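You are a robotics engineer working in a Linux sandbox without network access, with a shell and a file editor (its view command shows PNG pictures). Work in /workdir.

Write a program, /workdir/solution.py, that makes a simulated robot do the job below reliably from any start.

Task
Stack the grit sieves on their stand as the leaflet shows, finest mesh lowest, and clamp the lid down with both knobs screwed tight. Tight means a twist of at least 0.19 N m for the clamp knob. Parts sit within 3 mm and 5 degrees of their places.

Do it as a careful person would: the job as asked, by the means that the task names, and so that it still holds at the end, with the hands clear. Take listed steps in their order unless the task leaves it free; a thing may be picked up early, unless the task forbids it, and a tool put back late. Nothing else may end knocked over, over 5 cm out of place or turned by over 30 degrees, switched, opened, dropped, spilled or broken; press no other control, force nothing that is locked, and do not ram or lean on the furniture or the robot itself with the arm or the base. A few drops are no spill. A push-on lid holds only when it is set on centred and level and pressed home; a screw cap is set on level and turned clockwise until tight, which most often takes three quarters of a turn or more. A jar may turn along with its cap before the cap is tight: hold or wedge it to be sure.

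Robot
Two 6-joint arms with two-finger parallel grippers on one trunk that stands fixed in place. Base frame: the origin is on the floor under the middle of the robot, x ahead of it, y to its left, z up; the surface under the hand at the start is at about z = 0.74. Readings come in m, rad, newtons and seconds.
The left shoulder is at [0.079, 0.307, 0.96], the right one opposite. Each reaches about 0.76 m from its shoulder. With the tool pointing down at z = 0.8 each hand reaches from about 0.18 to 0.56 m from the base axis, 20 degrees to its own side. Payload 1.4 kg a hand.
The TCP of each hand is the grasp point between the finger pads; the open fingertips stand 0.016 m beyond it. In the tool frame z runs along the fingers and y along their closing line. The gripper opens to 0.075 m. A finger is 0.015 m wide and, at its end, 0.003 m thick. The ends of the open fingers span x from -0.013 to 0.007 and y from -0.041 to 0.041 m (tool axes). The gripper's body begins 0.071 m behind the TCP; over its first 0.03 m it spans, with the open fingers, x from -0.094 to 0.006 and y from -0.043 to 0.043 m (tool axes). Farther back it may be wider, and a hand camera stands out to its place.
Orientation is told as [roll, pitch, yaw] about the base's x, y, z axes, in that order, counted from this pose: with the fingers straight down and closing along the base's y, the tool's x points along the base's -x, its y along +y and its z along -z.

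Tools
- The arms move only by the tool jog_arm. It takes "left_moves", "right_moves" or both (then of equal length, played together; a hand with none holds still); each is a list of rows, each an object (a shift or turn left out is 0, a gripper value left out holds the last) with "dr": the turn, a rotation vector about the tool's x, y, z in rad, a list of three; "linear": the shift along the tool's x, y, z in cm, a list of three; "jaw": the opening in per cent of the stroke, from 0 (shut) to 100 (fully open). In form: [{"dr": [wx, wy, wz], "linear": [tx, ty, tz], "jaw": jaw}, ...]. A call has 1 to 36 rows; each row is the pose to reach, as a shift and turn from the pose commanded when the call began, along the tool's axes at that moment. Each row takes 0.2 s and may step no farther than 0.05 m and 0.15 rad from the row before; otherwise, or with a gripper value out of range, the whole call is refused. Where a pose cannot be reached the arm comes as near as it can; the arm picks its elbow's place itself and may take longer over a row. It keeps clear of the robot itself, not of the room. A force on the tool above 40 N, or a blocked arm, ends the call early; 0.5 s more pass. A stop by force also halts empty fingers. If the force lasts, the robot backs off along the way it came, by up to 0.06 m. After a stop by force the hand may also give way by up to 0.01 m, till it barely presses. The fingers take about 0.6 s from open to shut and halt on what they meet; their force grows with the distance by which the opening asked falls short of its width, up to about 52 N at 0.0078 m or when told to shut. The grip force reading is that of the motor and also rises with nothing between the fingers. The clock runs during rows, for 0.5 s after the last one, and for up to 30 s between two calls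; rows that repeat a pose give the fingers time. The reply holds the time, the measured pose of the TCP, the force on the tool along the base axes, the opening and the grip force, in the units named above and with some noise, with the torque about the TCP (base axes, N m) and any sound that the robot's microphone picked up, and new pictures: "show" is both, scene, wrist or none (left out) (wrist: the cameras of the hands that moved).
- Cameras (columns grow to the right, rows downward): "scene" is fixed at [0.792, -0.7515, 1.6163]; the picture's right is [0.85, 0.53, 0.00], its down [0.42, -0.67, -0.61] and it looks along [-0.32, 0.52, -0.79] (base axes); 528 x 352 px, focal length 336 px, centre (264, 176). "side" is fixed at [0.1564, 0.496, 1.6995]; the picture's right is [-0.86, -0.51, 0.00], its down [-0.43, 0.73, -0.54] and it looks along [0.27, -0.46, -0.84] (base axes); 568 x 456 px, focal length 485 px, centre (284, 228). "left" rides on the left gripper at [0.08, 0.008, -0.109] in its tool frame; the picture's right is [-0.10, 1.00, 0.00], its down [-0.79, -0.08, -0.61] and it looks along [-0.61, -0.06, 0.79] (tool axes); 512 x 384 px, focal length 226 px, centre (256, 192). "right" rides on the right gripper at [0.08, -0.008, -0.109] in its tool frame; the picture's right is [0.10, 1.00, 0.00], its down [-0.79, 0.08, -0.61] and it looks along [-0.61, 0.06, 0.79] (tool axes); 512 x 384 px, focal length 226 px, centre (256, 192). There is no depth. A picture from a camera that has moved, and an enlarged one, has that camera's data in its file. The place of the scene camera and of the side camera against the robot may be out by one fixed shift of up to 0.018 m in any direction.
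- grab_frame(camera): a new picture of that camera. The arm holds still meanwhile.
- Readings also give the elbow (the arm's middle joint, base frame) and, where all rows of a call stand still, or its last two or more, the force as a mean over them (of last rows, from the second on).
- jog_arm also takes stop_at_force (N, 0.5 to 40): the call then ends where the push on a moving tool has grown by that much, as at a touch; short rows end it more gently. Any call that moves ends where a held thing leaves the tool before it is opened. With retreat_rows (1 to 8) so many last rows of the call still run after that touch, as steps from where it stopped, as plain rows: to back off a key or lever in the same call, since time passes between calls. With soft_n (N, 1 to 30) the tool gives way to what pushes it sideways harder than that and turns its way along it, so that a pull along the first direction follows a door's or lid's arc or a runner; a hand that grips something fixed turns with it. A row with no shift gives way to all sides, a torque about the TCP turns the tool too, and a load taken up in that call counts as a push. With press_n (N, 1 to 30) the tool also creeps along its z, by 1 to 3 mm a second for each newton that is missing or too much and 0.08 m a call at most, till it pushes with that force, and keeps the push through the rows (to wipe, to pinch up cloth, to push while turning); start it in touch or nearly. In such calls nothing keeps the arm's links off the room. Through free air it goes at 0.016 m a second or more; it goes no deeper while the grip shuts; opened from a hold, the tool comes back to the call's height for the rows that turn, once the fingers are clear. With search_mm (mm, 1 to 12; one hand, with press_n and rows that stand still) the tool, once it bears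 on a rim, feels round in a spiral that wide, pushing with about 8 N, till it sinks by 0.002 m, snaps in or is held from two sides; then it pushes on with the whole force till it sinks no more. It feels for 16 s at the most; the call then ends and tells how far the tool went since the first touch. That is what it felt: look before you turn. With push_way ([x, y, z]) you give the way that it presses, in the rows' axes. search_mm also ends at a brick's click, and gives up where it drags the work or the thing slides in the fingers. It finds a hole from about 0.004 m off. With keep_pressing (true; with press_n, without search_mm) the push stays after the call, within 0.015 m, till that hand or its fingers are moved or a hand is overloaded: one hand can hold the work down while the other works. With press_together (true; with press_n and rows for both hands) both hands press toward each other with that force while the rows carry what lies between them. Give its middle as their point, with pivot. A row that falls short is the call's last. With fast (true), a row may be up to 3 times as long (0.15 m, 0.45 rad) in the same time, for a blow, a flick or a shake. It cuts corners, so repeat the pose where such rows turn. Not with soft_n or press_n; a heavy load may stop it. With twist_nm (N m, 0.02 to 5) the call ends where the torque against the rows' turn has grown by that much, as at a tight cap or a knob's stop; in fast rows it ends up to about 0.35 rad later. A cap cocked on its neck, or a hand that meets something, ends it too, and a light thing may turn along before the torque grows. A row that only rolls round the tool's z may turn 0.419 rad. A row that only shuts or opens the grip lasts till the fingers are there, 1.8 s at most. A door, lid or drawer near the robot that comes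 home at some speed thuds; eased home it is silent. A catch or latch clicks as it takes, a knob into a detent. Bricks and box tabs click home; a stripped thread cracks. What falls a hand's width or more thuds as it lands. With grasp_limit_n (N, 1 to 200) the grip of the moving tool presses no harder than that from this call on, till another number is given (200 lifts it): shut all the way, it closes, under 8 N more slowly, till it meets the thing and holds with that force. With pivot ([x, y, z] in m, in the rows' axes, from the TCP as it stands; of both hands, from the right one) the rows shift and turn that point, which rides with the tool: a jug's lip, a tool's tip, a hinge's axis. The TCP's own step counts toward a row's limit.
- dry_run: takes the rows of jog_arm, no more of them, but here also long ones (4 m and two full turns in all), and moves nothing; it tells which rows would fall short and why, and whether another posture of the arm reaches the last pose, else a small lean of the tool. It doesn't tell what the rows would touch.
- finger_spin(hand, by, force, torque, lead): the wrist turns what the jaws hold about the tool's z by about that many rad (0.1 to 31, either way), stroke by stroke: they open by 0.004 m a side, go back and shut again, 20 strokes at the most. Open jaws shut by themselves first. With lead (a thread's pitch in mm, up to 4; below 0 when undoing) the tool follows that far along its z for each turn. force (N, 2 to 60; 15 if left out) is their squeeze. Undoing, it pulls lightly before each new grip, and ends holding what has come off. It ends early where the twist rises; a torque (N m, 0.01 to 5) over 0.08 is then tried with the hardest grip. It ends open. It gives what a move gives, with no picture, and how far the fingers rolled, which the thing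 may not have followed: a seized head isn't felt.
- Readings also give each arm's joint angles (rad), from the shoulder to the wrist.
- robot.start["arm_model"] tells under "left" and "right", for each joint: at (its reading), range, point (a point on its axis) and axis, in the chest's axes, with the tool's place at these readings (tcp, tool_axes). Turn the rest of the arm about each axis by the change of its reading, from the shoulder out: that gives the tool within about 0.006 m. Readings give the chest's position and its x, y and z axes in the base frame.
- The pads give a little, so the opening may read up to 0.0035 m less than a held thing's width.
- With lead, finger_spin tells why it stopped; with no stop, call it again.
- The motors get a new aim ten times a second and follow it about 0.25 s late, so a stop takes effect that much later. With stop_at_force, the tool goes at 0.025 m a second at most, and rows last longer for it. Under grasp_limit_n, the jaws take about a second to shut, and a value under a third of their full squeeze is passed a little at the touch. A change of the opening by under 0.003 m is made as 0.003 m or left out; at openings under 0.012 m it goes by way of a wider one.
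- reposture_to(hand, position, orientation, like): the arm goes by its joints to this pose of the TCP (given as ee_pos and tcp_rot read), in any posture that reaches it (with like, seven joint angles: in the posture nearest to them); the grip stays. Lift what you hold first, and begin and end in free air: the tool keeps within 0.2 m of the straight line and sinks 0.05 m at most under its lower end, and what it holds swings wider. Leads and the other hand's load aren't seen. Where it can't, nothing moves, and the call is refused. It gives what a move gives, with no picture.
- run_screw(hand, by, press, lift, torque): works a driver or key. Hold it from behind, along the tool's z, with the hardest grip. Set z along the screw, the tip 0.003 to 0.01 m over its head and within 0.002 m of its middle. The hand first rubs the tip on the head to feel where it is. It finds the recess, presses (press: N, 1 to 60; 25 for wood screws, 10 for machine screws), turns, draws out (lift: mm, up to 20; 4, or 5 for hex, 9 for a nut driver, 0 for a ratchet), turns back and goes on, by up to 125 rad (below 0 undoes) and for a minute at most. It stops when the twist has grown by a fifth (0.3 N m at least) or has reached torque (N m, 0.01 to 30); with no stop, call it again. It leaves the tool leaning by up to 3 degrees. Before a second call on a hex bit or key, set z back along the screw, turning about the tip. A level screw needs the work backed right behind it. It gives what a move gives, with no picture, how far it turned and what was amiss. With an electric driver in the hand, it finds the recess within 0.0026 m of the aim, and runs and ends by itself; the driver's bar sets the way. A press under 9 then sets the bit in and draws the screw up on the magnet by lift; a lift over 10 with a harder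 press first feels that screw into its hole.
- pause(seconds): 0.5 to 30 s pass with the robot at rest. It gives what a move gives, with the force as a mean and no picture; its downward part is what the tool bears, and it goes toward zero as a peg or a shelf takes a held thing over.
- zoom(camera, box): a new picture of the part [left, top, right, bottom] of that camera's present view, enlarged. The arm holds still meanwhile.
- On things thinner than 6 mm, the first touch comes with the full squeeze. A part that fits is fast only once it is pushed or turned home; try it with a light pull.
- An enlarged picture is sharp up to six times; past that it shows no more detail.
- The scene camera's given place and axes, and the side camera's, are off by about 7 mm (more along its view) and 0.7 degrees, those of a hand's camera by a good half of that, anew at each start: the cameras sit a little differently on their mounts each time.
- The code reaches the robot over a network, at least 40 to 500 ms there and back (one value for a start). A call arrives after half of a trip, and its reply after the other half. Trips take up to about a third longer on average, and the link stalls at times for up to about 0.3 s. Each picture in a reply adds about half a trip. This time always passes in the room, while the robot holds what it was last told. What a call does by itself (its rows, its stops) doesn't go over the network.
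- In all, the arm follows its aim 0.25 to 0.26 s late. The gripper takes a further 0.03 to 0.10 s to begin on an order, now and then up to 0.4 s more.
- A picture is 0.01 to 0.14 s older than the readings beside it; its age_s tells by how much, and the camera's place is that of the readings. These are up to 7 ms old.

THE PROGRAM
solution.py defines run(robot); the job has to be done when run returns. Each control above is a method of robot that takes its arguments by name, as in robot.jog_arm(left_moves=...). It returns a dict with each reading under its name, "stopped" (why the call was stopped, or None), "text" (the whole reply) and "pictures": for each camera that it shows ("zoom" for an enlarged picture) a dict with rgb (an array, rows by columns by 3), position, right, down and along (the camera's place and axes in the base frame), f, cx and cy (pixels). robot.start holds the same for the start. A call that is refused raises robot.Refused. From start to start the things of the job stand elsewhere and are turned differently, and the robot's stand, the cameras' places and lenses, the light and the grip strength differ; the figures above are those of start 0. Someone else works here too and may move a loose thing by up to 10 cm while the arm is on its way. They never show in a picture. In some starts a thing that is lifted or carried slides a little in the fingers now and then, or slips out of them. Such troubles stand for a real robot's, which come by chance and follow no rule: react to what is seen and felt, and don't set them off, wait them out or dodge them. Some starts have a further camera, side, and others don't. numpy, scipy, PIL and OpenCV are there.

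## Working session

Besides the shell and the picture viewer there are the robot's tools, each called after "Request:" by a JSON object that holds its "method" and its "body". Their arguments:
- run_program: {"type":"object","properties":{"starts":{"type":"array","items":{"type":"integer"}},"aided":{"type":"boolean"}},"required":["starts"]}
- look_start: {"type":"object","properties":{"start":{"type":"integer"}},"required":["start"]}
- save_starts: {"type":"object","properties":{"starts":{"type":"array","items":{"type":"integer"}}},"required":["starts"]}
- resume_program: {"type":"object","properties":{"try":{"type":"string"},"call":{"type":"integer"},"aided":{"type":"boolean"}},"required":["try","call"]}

Start 0 reads:
time_s: 0.0
left_ee_pos: [0.2945, 0.4098, 0.9781]
left_tcp_rot: [0.007, -0.002, 0.002]
left_force: [-0.2, -0.2, 0.1]
left_torque: [0.0, 0.01, 0.02]
left_grip_width: 0.0751
left_grip_force: 0.2
left_joint angles: [-0.374, 0.099, 0.0, 1.728, 1.311, 1.576, -0.372]
left_elbow: [0.1031, 0.3169, 1.223]
right_ee_pos: [0.3257, -0.2232, 0.9787]
right_tcp_rot: [0.003, -0.002, 0.002]
right_force: [0.9, 0.1, -0.2]
right_torque: [-0.02, -0.01, -0.02]
right_grip_width: 0.0751
right_grip_force: 0.1
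right_joint angles: [0.241, 0.176, 0.0, 1.637, 1.326, 1.567, 0.239]
right_elbow: [0.124, -0.2839, 1.2201]
chest position: [-0.0001, 0.0001, 0.9599]
chest axes: [[1.0, -0.0004, 0.0], [0.0004, 1.0, 0.0], [0.0, 0.0, 1.0]]
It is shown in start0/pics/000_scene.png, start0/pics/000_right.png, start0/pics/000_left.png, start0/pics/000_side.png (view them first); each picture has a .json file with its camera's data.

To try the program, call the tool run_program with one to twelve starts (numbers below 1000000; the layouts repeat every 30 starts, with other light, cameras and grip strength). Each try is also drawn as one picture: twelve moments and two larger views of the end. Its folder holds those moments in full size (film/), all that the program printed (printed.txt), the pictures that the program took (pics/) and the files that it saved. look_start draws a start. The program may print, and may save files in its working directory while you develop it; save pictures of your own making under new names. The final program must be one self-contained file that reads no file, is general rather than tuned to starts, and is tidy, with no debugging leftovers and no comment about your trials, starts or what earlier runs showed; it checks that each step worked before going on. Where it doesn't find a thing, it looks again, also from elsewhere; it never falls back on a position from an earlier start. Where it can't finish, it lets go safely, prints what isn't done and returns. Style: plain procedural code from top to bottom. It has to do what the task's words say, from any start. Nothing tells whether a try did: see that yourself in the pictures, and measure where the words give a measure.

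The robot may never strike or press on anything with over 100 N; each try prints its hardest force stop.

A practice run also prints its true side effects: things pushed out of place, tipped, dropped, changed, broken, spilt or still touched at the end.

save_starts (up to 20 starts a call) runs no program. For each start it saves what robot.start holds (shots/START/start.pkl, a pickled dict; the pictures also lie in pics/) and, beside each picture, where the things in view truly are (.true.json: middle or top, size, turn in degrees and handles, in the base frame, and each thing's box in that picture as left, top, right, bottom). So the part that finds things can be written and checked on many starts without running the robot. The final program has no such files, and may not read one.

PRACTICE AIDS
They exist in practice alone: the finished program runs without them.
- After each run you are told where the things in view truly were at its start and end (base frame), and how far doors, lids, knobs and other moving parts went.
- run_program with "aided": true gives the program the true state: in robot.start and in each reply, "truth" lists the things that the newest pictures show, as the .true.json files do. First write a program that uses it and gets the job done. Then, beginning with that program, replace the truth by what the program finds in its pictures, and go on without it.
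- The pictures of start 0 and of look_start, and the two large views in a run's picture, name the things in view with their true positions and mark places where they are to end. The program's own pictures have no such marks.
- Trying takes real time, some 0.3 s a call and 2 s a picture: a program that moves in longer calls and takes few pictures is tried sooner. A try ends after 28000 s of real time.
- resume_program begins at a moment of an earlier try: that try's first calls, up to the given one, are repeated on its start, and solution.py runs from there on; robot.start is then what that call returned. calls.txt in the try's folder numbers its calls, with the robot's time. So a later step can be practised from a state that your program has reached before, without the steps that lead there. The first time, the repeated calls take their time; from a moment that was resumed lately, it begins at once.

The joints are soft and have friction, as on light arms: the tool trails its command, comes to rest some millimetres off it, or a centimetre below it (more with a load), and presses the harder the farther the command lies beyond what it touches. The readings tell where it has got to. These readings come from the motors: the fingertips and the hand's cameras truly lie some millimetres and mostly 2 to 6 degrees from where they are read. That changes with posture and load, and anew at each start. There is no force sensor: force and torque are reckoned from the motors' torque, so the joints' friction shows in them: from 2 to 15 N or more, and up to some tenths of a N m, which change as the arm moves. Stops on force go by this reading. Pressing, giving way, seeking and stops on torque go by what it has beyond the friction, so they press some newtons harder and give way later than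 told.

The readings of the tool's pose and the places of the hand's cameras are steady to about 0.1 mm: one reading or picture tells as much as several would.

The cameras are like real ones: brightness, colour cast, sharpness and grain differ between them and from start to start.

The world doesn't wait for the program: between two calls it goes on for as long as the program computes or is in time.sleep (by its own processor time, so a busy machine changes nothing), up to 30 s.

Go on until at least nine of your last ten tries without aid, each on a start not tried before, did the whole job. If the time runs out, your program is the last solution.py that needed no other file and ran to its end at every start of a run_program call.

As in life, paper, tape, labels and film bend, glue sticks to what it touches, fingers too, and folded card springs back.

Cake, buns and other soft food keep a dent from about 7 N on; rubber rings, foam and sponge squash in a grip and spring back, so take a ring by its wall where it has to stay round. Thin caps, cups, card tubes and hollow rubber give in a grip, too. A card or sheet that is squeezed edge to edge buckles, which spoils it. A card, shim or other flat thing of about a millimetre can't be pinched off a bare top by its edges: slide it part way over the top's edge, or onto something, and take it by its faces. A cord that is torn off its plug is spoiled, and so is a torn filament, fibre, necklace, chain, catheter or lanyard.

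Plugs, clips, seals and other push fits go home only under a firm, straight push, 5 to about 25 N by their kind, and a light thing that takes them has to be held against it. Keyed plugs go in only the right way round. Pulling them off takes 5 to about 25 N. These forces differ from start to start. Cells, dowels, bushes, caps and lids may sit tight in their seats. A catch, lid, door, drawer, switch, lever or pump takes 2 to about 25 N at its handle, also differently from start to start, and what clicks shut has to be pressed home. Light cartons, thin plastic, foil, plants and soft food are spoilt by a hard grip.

```bash
cd /workdir; ls -laR . | head -50; cat start0/pics/*.json; nproc; free -g; python3 -c "import cv2, scipy, numpy, sys; print(cv2.__version__, scipy.__version__, numpy.__version__, sys.version)"
```

```text
.:
total 16
drwxr-xr-x  4 agent agent 4096 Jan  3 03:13 .
drwxr-xr-x 22 root  root  4096 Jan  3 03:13 ..
drwxr-xr-x  2 agent agent 4096 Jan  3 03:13 pics
drwxr-xr-x  3 agent agent 4096 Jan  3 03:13 start0

./pics:
total 8
drwxr-xr-x 2 agent agent 4096 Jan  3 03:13 .
drwxr-xr-x 4 agent agent 4096 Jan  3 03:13 ..

./start0:
total 12
drwxr-xr-x 3 agent agent 4096 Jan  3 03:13 .
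drwxr-xr-x 4 agent agent 4096 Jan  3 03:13 ..
drwxr-xr-x 2 agent agent 4096 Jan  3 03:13 pics

./start0/pics:
total 1344
drwxr-xr-x 2 agent agent   4096 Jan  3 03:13 .
drwxr-xr-x 3 agent agent   4096 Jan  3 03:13 ..
-rw-r--r-- 1 agent agent    196 Jan  1  1970 000_left.json
-rw-r--r-- 1 agent agent 292188 Jan  1  1970 000_left.png
-rw-r--r-- 1 agent agent    199 Jan  1  1970 000_right.json
-rw-r--r-- 1 agent agent 283886 Jan  1  1970 000_right.png
-rw-r--r-- 1 agent agent    197 Jan  1  1970 000_scene.json
-rw-r--r-- 1 agent agent 351665 Jan  1  1970 000_scene.png
-rw-r--r-- 1 agent agent    196 Jan  1  1970 000_side.json
-rw-r--r-- 1 agent agent 417366 Jan  1  1970 000_side.png
{"position": [0.2136, 0.4169, 1.0873], "right": [0.0972, 0.9953, 0.0053], "down": [0.7865, -0.08, 0.6124], "along": [0.6098, -0.0554, -0.7905], "f": 225.5, "cx": 256.0, "cy": 192.0, "age_s": 0.03}{"position": [0.2449, -0.2308, 1.0878], "right": [-0.0977, 0.9952, 0.0029], "down": [0.7865, 0.0754, 0.6129], "along": [0.6098, 0.0621, -0.7901], "f": 225.5, "cx": 256.0, "cy": 192.0, "age_s": 0.033}{"position": [0.792, -0.7515, 1.6163], "right": [0.8491, 0.5283, 0.0], "down": [0.4183, -0.6723, -0.6108], "along": [-0.3227, 0.5187, -0.7918], "f": 335.6, "cx": 264.0, "cy": 176.0, "age_s": 0.091}{"position": [0.1564, 0.496, 1.6995], "right": [-0.8619, -0.5071, 0.0], "down": [-0.4277, 0.727, -0.5372], "along": [0.2724, -0.463, -0.8435], "f": 484.7, "cx": 284.0, "cy": 228.0, "age_s": 0.061}2
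               total        used        free      shared  buff/cache   available
Mem:               3           0           3           0           0           3
Swap:              0           0           0
4.12.0 1.16.1 2.3.5 3.13.15 (main, Aug  5 2026, 12:25:43) [GCC 15.3.0]
```

View /workdir/start0/pics/000_scene.png

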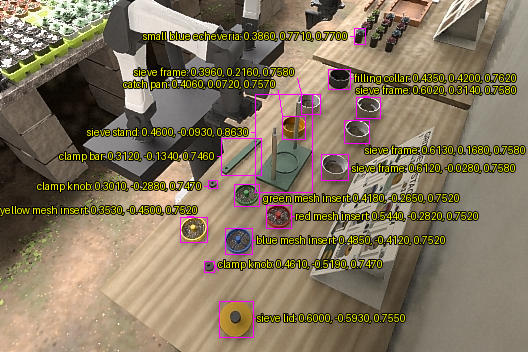

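View /workdir/start0/pics/000_side.png

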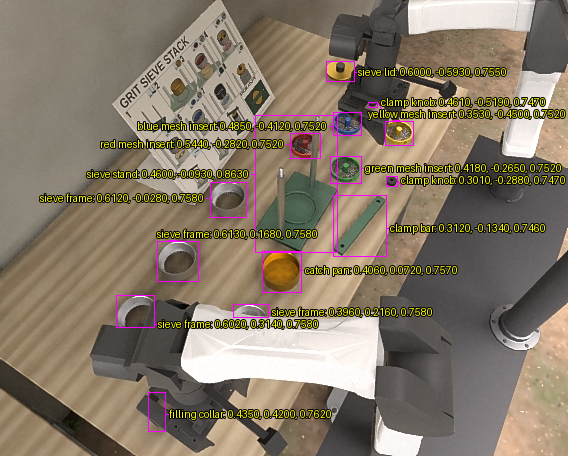

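View /workdir/start0/pics/000_left.png

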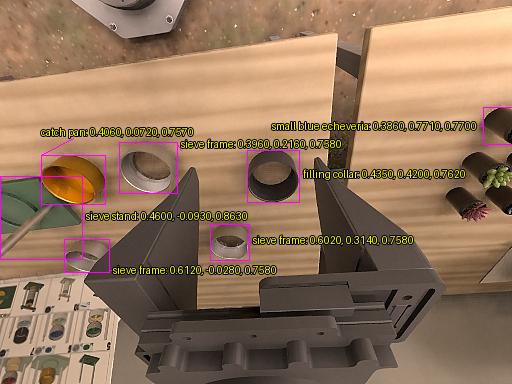

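View /workdir/start0/pics/000_right.png

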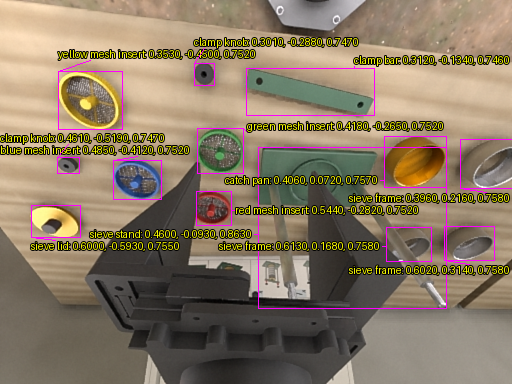

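Request:
{"method": "save_starts", "body": {"starts": [0,1,2,3,4,5,6,7,8,9,10,11,12,13,14,15,16,17,18,19]}}

```text
shots/0: start.pkl, pics/000_scene.true.json, pics/000_right.true.json, pics/000_left.true.json, pics/000_side.true.json
shots/1: start.pkl, pics/000_scene.true.json, pics/000_right.true.json, pics/000_left.true.json, pics/000_side.true.json
shots/2: start.pkl, pics/000_scene.true.json, pics/000_right.true.json, pics/000_left.true.json, pics/000_side.true.json
shots/3: start.pkl, pics/000_scene.true.json, pics/000_right.true.json, pics/000_left.true.json, pics/000_side.true.json
shots/4: start.pkl, pics/000_scene.true.json, pics/000_right.true.json, pics/000_left.true.json, pics/000_side.true.json
shots/5: start.pkl, pics/000_scene.true.json, pics/000_right.true.json, pics/000_left.true.json, pics/000_side.true.json
shots/6: start.pkl, pics/000_scene.true.json, pics/000_right.true.json, pics/000_left.true.json, pics/000_side.true.json
shots/7: start.pkl, pics/000_scene.true.json, pics/000_right.true.json, pics/000_left.true.json, pics/000_side.true.json
shots/8: start.pkl, pics/000_scene.true.json, pics/000_right.true.json, pics/000_left.true.json, pics/000_side.true.json
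shots/9: start.pkl, pics/000_scene.true.json, pics/000_right.true.json, pics/000_left.true.json, pics/000_side.true.json
shots/10: start.pkl, pics/000_scene.true.json, pics/000_right.true.json, pics/000_left.true.json, pics/000_side.true.json
shots/11: start.pkl, pics/000_scene.true.json, pics/000_right.true.json, pics/000_left.true.json, pics/000_side.true.json
shots/12: start.pkl, pics/000_scene.true.json, pics/000_right.true.json, pics/000_left.true.json, pics/000_side.true.json
shots/13: start.pkl, pics/000_scene.true.json, pics/000_right.true.json, pics/000_left.true.json, pics/000_side.true.json
shots/14: start.pkl, pics/000_scene.true.json, pics/000_right.true.json, pics/000_left.true.json, pics/000_side.true.json
shots/15: start.pkl, pics/000_scene.true.json, pics/000_right.true.json, pics/000_left.true.json, pics/000_side.true.json
shots/16: start.pkl, pics/000_scene.true.json, pics/000_right.true.json, pics/000_left.true.json, pics/000_side.true.json
shots/17: start.pkl, pics/000_scene.true.json, pics/000_right.true.json, pics/000_left.true.json, pics/000_side.true.json
shots/18: start.pkl, pics/000_scene.true.json, pics/000_right.true.json, pics/000_left.true.json, pics/000_side.true.json
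shots/19: start.pkl, pics/000_scene.true.json, pics/000_right.true.json, pics/000_left.true.json, pics/000_side.true.json
```

```bash
cd /workdir; cat > solution.py <<'E'
import numpy as np
from PIL import Image
def run(robot):
    s=robot.start
    for k,v in s.items():
        if k!='pictures': print(k, v)
    print(dir(robot))
    r=robot.zoom(camera='side', box=[105,0,285,140])
    print(r['text'])
    r=robot.zoom(camera='side', box=[105,80,285,220])
    r=robot.zoom(camera='side', box=[250,100,400,260])
    r=robot.zoom(camera='scene', box=[170,90,340,260])
    r=robot.zoom(camera='right', box=[40,50,260,240])
    print({k:(v if k!='rgb' else v.shape) for k,v in r['pictures']['zoom'].items()})
E
```

```text
(no output)
```

Request:
{"method": "run_program", "body": {"starts": [0], "aided": true}}

```text
start 0: the program ran to its end; ended at 3 s after 5 calls; force stops 0; side effects: none; picture: runs/002_start0/film.png
truly, at the start (base frame, m): sieve stand middle [0.46, -0.093, 0.863], turned -88.0 degrees; catch pan middle [0.406, 0.072, 0.757], turned -90.0 degrees; sieve frame middle [0.612, -0.028, 0.758], turned -87.0 degrees; red mesh insert middle [0.544, -0.282, 0.752], turned 84.0 degrees; sieve frame middle [0.613, 0.168, 0.758], turned 44.0 degrees; yellow mesh insert middle [0.353, -0.45, 0.752], turned 171.0 degrees; sieve frame middle [0.602, 0.314, 0.758], turned -63.0 degrees; green mesh insert middle [0.418, -0.265, 0.752], turned -100.0 degrees; sieve frame middle [0.396, 0.216, 0.758], turned 94.0 degrees; blue mesh insert middle [0.485, -0.412, 0.752], turned -91.0 degrees; filling collar middle [0.435, 0.42, 0.762], turned -5.0 degrees; sieve lid middle [0.6, -0.593, 0.755], turned 14.0 degrees; clamp bar middle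 [0.312, -0.134, 0.746], turned 83.0 degrees; clamp knob middle [0.301, -0.288, 0.747], turned 163.0 degrees; clamp knob middle [0.461, -0.519, 0.747], turned 54.0 degrees; small blue echeveria middle [0.386, 0.771, 0.77], turned -90.0 degrees
truly, at the end (base frame, m): sieve stand middle [0.46, -0.093, 0.863], turned -88.0 degrees; catch pan middle [0.406, 0.072, 0.757], turned -90.0 degrees; sieve frame middle [0.612, -0.028, 0.758], turned -87.0 degrees; red mesh insert middle [0.544, -0.282, 0.752], turned 84.0 degrees; sieve frame middle [0.613, 0.168, 0.758], turned 44.0 degrees; yellow mesh insert middle [0.353, -0.45, 0.752], turned 171.0 degrees; sieve frame middle [0.602, 0.314, 0.758], turned -63.0 degrees; green mesh insert middle [0.418, -0.265, 0.752], turned -100.0 degrees; sieve frame middle [0.396, 0.216, 0.758], turned 94.0 degrees; blue mesh insert middle [0.485, -0.412, 0.752], turned -91.0 degrees; filling collar middle [0.435, 0.42, 0.762], turned -5.0 degrees; sieve lid middle [0.6, -0.593, 0.755], turned 14.0 degrees; clamp bar middle [0.312, -0.134, 0.746], turned 83.0 degrees; clamp knob middle [0.301, -0.288, 0.747], turned 163.0 degrees; clamp knob middle [0.461, -0.519, 0.747], turned 54.0 degrees; small blue echeveria middle [0.386, 0.771, 0.77], turned -90.0 degrees
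: 0, 'foot_top_z': [0.74, 0.755]}, {'name': 'small blue echeveria', 'centre': [0.386, 0.771, 0.77], 'size': [0.04, 0.04, 0.06], 'yaw': -90.0, 'tilt': 0, 'foot_top_z': [0.74, 0.8]}]
arm_model {'left': {'at': [-0.37333, 0.09931, 0.0, 1.72857, 1.31004, 1.57603, -0.37123], 'range': [[-2.58309, 3.01942], [-1.53589, 2.05949], [0.0, 0.0], [0.03491, 3.05433], [-1.53589, 1.53589], [0.03491, 3.10669], [-2.05949, 2.05949]], 'point': [[0.06, 0.3, -0.0409], [0.0786, 0.3073, 0.0], [0.0786, 0.3073, 0.0], [0.103, 0.3168, 0.2627], [0.3378, 0.4088, 0.2584], [0.3748, 0.4233, 0.1845], [0.3381, 0.4091, 0.1491]], 'axis': [[0.0, 0.0, -1.0], [-0.3647, 0.9311, 0.0], [0.0, 0.0, 0.0], [-0.3647, 0.9311, 0.0], [-0.3647, 0.9311, 0.0], [0.9311, 0.3647, 0.0035], [-0.0013, -0.0062, 1.0]], 'slides': [False, False, False, False, False, False, False], 'tcp': [0.2943, 0.4099, 0.0181], 'tool_axes': [[-1.0, -0.0022, -0.0013], [-0.0022, 1.0, 0.0062], [0.0013, 0.0062, -1.0]]}, 'right': {'at': [0.24155, 0.1761, 0.0, 1.63782, 1.32558, 1.56731, 0.23928], 'range': [[-2.58309, 3.01942], [-1.53589, 2.05949], [0.0, 0.0], [0.03491, 3.05433], [-1.53589, 1.53589], [0.03491, 3.10669], [-2.05949, 2.05949]], 'point': [[0.06, -0.3, -0.0409], [0.0794, -0.2952, 0.0], [0.0794, -0.2952, 0.0], [0.1243, -0.2841, 0.2599], [0.3693, -0.2238, 0.2591], [0.4078, -0.2143, 0.1852], [0.3694, -0.2236, 0.1498]], 'axis': [[0.0, 0.0, 1.0], [-0.2393, 0.971, 0.0], [0.0, 0.0, 0.0], [-0.2393, 0.971, 0.0], [-0.2393, 0.971, 0.0], [-0.971, -0.2393, -0.002], [0.0011, 0.0039, -1.0]], 'slides': [False, False, False, False, False, False, False], 'tcp': [0.3256, -0.2232, 0.0188], 'tool_axes': [[-1.0, -0.0023, -0.0011], [-0.0023, 1.0, 0.0039], [0.0011, 0.0039, -1.0]]}}
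['Refused', '__class__', '__copy__', '__deepcopy__', '__delattr__', '__dict__', '__dir__', '__doc__', '__eq__', '__firstlineno__', '__format__', '__ge__', '__getattr__', '__getattribute__', '__getstate__', '__gt__', '__hash__', '__init__', '__init_subclass__', '__le__', '__lt__', '__module__', '__ne__', '__new__', '__reduce__', '__reduce_ex__', '__repr__', '__setattr__', '__sizeof__', '__static_attributes__', '__str__', '__subclasshook__', '__weakref__', '_answer', '_n', 'start']
3.16 times; it has an f, cx and cy of its own
{'position': array([ 0.245 , -0.2307,  1.0878]), 'right': array([-0.0982,  0.9952,  0.003 ]), 'down': array([0.7864, 0.0757, 0.613 ]), 'along': array([ 0.6098,  0.0625, -0.79  ]), 'f': 455.6, 'cx': 470.2, 'cy': 287.0, 'age_s': 0.052, 'rgb': (384, 512, 3)}
```

```bash
cd /workdir; ls -R runs | head -50; cat runs/002_start0/printed.txt | head -c 7000; cat runs/002_start0/calls.txt; echo; cat shots/0/pics/000_scene.true.json
```

```text
runs:
002_start0

runs/002_start0:
calls.txt
film
film.png
pics
printed.txt
solution.py

runs/002_start0/film:
00_0s.png
01_0s.png
02_0s.png
03_0s.png
04_0s.png
05_0s.png
06_3s.png
07_3s.png
08_3s.png
09_3s.png
10_3s.png
11_3s.png

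runs/002_start0/pics:
000_left.json
000_left.png
000_right.json
000_right.png
000_scene.json
000_scene.png
000_side.json
000_side.png
001_zoom.json
001_zoom.png
002_zoom.json
002_zoom.png
003_zoom.json
003_zoom.png
004_zoom.json
004_zoom.png
005_zoom.json
005_zoom.png
stopped None
text time_s: 0.0
left_ee_pos: [0.2945, 0.4098, 0.9781]
left_tcp_rot: [0.007, -0.002, 0.002]
left_force: [-0.2, -0.2, 0.1]
left_torque: [0.0, 0.01, 0.02]
left_grip_width: 0.0751
left_grip_force: 0.2
left_joint angles: [-0.374, 0.099, 0.0, 1.728, 1.311, 1.576, -0.372]
left_elbow: [0.1031, 0.3169, 1.223]
right_ee_pos: [0.3257, -0.2232, 0.9787]
right_tcp_rot: [0.003, -0.002, 0.002]
right_force: [0.9, 0.1, -0.2]
right_torque: [-0.02, -0.01, -0.02]
right_grip_width: 0.0751
right_grip_force: 0.1
right_joint angles: [0.241, 0.176, 0.0, 1.637, 1.326, 1.567, 0.239]
right_elbow: [0.124, -0.2839, 1.2201]
chest position: [-0.0001, 0.0001, 0.9599]
chest axes: [[1.0, -0.0004, 0.0], [0.0004, 1.0, 0.0], [0.0, 0.0, 1.0]]
time_s 0.0
left_ee_pos [0.2945, 0.4098, 0.9781]
left_tcp_rot [0.007, -0.002, 0.002]
left_force [-0.2, -0.2, 0.1]
left_torque [0.0, 0.01, 0.02]
left_grip_width 0.0751
left_grip_force 0.2
left_joint angles [-0.374, 0.099, 0.0, 1.728, 1.311, 1.576, -0.372]
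left_elbow [0.1031, 0.3169, 1.223]
right_ee_pos [0.3257, -0.2232, 0.9787]
right_tcp_rot [0.003, -0.002, 0.002]
right_force [0.9, 0.1, -0.2]
right_torque [-0.02, -0.01, -0.02]
right_grip_width 0.0751
right_grip_force 0.1
right_joint angles [0.241, 0.176, 0.0, 1.637, 1.326, 1.567, 0.239]
right_elbow [0.124, -0.2839, 1.2201]
chest position [-0.0001, 0.0001, 0.9599]
chest axes [[1.0, -0.0004, 0.0], [0.0004, 1.0, 0.0], [0.0, 0.0, 1.0]]
truth [{'name': 'sieve stand', 'centre': [0.46, -0.093, 0.863], 'size': [0.2, 0.12, 0.246], 'yaw': -88.0, 'tilt': 0, 'foot_top_z': [0.74, 0.986]}, {'name': 'catch pan', 'centre': [0.406, 0.072, 0.757], 'size': [0.084, 0.084, 0.034], 'yaw': -90.0, 'tilt': 0, 'foot_top_z': [0.74, 0.774]}, {'name': 'sieve frame', 'centre': [0.612, -0.028, 0.758], 'size': [0.084, 0.084, 0.036], 'yaw': -87.0, 'tilt': 0, 'foot_top_z': [0.74, 0.776]}, {'name': 'red mesh insert', 'centre': [0.544, -0.282, 0.752], 'size': [0.077, 0.077, 0.024], 'yaw': 84.0, 'tilt': 0, 'foot_top_z': [0.74, 0.764]}, {'name': 'sieve frame', 'centre': [0.613, 0.168, 0.758], 'size': [0.084, 0.084, 0.036], 'yaw': 44.0, 'tilt': 0, 'foot_top_z': [0.74, 0.776]}, {'name': 'yellow mesh insert', 'centre': [0.353, -0.45, 0.752], 'size': [0.077, 0.077, 0.024], 'yaw': 171.0, 'tilt': 0, 'foot_top_z': [0.74, 0.764]}, {'name': 'sieve frame', 'centre': [0.602, 0.314, 0.758], 'size': [0.084, 0.084, 0.036], 'yaw': -63.0, 'tilt': 0, 'foot_top_z': [0.74, 0.776]}, {'name': 'green mesh insert', 'centre': [0.418, -0.265, 0.752], 'size': [0.077, 0.077, 0.024], 'yaw': -100.0, 'tilt': 0, 'foot_top_z': [0.74, 0.764]}, {'name': 'sieve frame', 'centre': [0.396, 0.216, 0.758], 'size': [0.084, 0.084, 0.036], 'yaw': 94.0, 'tilt': 0, 'foot_top_z': [0.74, 0.776]}, {'name': 'blue mesh insert', 'centre': [0.485, -0.412, 0.752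], 'size': [0.077, 0.077, 0.024], 'yaw': -91.0, 'tilt': 0, 'foot_top_z': [0.74, 0.764]}, {'name': 'filling collar', 'centre': [0.435, 0.42, 0.762], 'size': [0.084, 0.084, 0.044], 'yaw': -5.0, 'tilt': 0, 'foot_top_z': [0.74, 0.784]}, {'name': 'sieve lid', 'centre': [0.6, -0.593, 0.755], 'size': [0.084, 0.084, 0.03], 'yaw': 14.0, 'tilt': 0, 'foot_top_z': [0.74, 0.77]}, {'name': 'clamp bar', 'centre': [0.312, -0.134, 0.746], 'size': [0.19, 0.024, 0.012], 'yaw': 83.0, 'tilt': 0, 'foot_top_z': [0.74, 0.752]}, {'name': 'clamp knob', 'centre': [0.301, -0.288, 0.747], 'size': [0.026, 0.026, 0.015], 'yaw': 163.0, 'tilt': 0, 'foot_top_z': [0.74, 0.755]}, {'name': 'clamp knob', 'centre': [0.461, -0.519, 0.747], 'size': [0.026, 0.026, 0.015], 'yaw': 54.0, 'tilt': 0, 'foot_top_z': [0.74, 0.755]}, {'name': 'small blue echeveria', 'centre': [0.386, 0.771, 0.77], 'size': [0.04, 0.04, 0.06], 'yaw': -90.0, 'tilt': 0, 'foot_top_z': [0.74, 0.8]}]
arm_model {'left': {'at': [-0.37333, 0.09931, 0.0, 1.72857, 1.31004, 1.57603, -0.37123], 'range': [[-2.58309, 3.01942], [-1.53589, 2.05949], [0.0, 0.0], [0.03491, 3.05433], [-1.53589, 1.53589], [0.03491, 3.10669], [-2.05949, 2.05949]], 'point': [[0.06, 0.3, -0.0409], [0.0786, 0.3073, 0.0], [0.0786, 0.3073, 0.0], [0.103, 0.3168, 0.2627], [0.3378, 0.4088, 0.2584], [0.3748, 0.4233, 0.1845], [0.3381, 0.4091, 0.1491]], 'axis': [[0.0, 0.0, -1.0], [-0.3647, 0.9311, 0.0], [0.0, 0.0, 0.0], [-0.3647, 0.9311, 0.0], [-0.3647, 0.9311, 0.0], [0.9311, 0.3647, 0.0035], [-0.0013, -0.0062, 1.0]], 'slides': [False, False, False, False, False, False, False], 'tcp': [0.2943, 0.4099, 0.0181], 'tool_axes': [[-1.0, -0.0022, -0.0013], [-0.0022, 1.0, 0.0062], [0.0013, 0.0062, -1.0]]}, 'right': {'at': [0.24155, 0.1761, 0.0, 1.63782, 1.32558, 1.56731, 0.23928], 'range': [[-2.58309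, 3.01942], [-1.53589, 2.05949], [0.0, 0.0], [0.03491, 3.05433], [-1.53589, 1.53589], [0.03491, 3.10669], [-2.05949, 2.05949]], 'point': [[0.06, -0.3, -0.0409], [0.0794, -0.2952, 0.0], [0.0794, -0.2952, 0.0], [0.1243, -0.2841, 0.2599], [0.3693, -0.2238, 0.2591], [0.4078, -0.2143, 0.1852], [0.3694, -0.2236, 0.1498]], 'axis': [[0.0, 0.0, 1.0], [-0.2393, 0.971, 0.0], [0.0, 0.0, 0.0], [-0.2393, 0.971, 0.0], [-0.2393, 0.971, 0.0], [-0.971, -0.2393, -0.002], [0.0011, 0.0039, -1.0]], 'slides': [False, False, False, False, False, False, False], 'tcp': [0.3256, -0.2232, 0.0188], 'tool_axes': [[-1.0, -0.0023, -0.0011], [-0.0023, 1.0, 0.0039], [0.0011, 0.0039, -1.0]]}}
['Refused', '__class__', '__copy__', '__deepcopy__', '__delattr__', '__dict__', '__dir__', '__doc__', '__eq__', '__firstlineno__', '__format__', '__ge__', '__getattr__', '__getattribute__', '__getstate__', '__gt__', '__hash__', '__init__', '__init_subclass__', '__le__', '__lt__', '__module__', '__ne__', '__new__', '__reduce__', '__reduce_ex__', '__repr__', '__setattr__', '__sizeof__', '__static_attributes__', '__str__', '__subclasshook__', '__weakref__', '_answer', '_n', 'start']
3.16 times; it has an f, cx and cy of its own
{'position': array([ 0.245 , -0.2307,  1.0878]), 'right': array([-0.0982,  0.9952,  0.003 ]), 'down': array([0.7864, 0.0757, 0.613 ]), 'along': array([ 0.6098,  0.0625, -0.79  ]), 'f': 455.6, 'cx': 470.2, 'cy': 287.0, 'age_s': 0.052, 'rgb': (384, 512, 3)}
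1 0.2 s zoom
2 0.8 s zoom
3 1.4 s zoom
4 2.0 s zoom
5 2.7 s zoom

{"time_s": 0.0, "things": [{"name": "sieve stand", "centre": [0.46, -0.093, 0.863], "size": [0.2, 0.12, 0.246], "yaw": -88.0, "tilt": 0, "foot_top_z": [0.74, 0.986], "box": [255, 94, 312, 192]}, {"name": "catch pan", "centre": [0.406, 0.072, 0.757], "size": [0.084, 0.084, 0.034], "yaw": -90.0, "tilt": 0, "foot_top_z": [0.74, 0.774], "box": [282, 116, 305, 139]}, {"name": "sieve frame", "centre": [0.612, -0.028, 0.758], "size": [0.084, 0.084, 0.036], "yaw": -87.0, "tilt": 0, "foot_top_z": [0.74, 0.776], "box": [321, 154, 348, 180]}, {"name": "red mesh insert", "centre": [0.544, -0.282, 0.752], "size": [0.077, 0.077, 0.024], "yaw": 84.0, "tilt": 0, "foot_top_z": [0.74, 0.764], "box": [266, 205, 291, 228]}, {"name": "sieve frame", "centre": [0.613, 0.168, 0.758], "size": [0.084, 0.084, 0.036], "yaw": 44.0, "tilt": 0, "foot_top_z": [0.74, 0.776], "box": [344, 120, 369, 143]}, {"name": "yellow mesh insert", "centre": [0.353, -0.45, 0.752], "size": [0.077, 0.077, 0.024], "yaw": 171.0, "tilt": 0, "foot_top_z": [0.74, 0.764], "box": [180, 217, 207, 242]}, {"name": "sieve frame", "centre": [0.602, 0.314, 0.758], "size": [0.084, 0.084, 0.036], "yaw": -63.0, "tilt": 0, "foot_top_z": [0.74, 0.776], "box": [356, 97, 380, 118]}, {"name": "green mesh insert", "centre": [0.418, -0.265, 0.752], "size": [0.077, 0.077, 0.024], "yaw": -100.0, "tilt": 0, "foot_top_z": [0.74, 0.764], "box": [234, 184, 259, 206]}, {"name": "sieve frame", "centre": [0.396, 0.216, 0.758], "size": [0.084, 0.084, 0.036], "yaw": 94.0, "tilt": 0, "foot_top_z": [0.74, 0.776], "box": [301, 94, 320, 114]}, {"name": "blue mesh insert", "centre": [0.485, -0.412, 0.752], "size": [0.077, 0.077, 0.024], "yaw": -91.0, "tilt": 0, "foot_top_z": [0.74, 0.764], "box":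 [225, 228, 252, 254]}, {"name": "filling collar", "centre": [0.435, 0.42, 0.762], "size": [0.084, 0.084, 0.044], "yaw": -5.0, "tilt": 0, "foot_top_z": [0.74, 0.784], "box": [328, 69, 350, 89]}, {"name": "sieve lid", "centre": [0.6, -0.593, 0.755], "size": [0.084, 0.084, 0.03], "yaw": 14.0, "tilt": 0, "foot_top_z": [0.74, 0.77], "box": [219, 301, 253, 337]}, {"name": "clamp bar", "centre": [0.312, -0.134, 0.746], "size": [0.19, 0.024, 0.012], "yaw": 83.0, "tilt": 0, "foot_top_z": [0.74, 0.752], "box": [221, 138, 261, 175]}, {"name": "clamp knob", "centre": [0.301, -0.288, 0.747], "size": [0.026, 0.026, 0.015], "yaw": 163.0, "tilt": 0, "foot_top_z": [0.74, 0.755], "box": [208, 180, 217, 188]}, {"name": "clamp knob", "centre": [0.461, -0.519, 0.747], "size": [0.026, 0.026, 0.015], "yaw": 54.0, "tilt": 0, "foot_top_z": [0.74, 0.755], "box": [204, 261, 214, 272]}, {"name": "small blue echeveria", "centre": [0.386, 0.771, 0.77], "size": [0.04, 0.04, 0.06], "yaw": -90.0, "tilt": 0, "foot_top_z": [0.74, 0.8], "box": [354, 28, 365, 44]}]}
```

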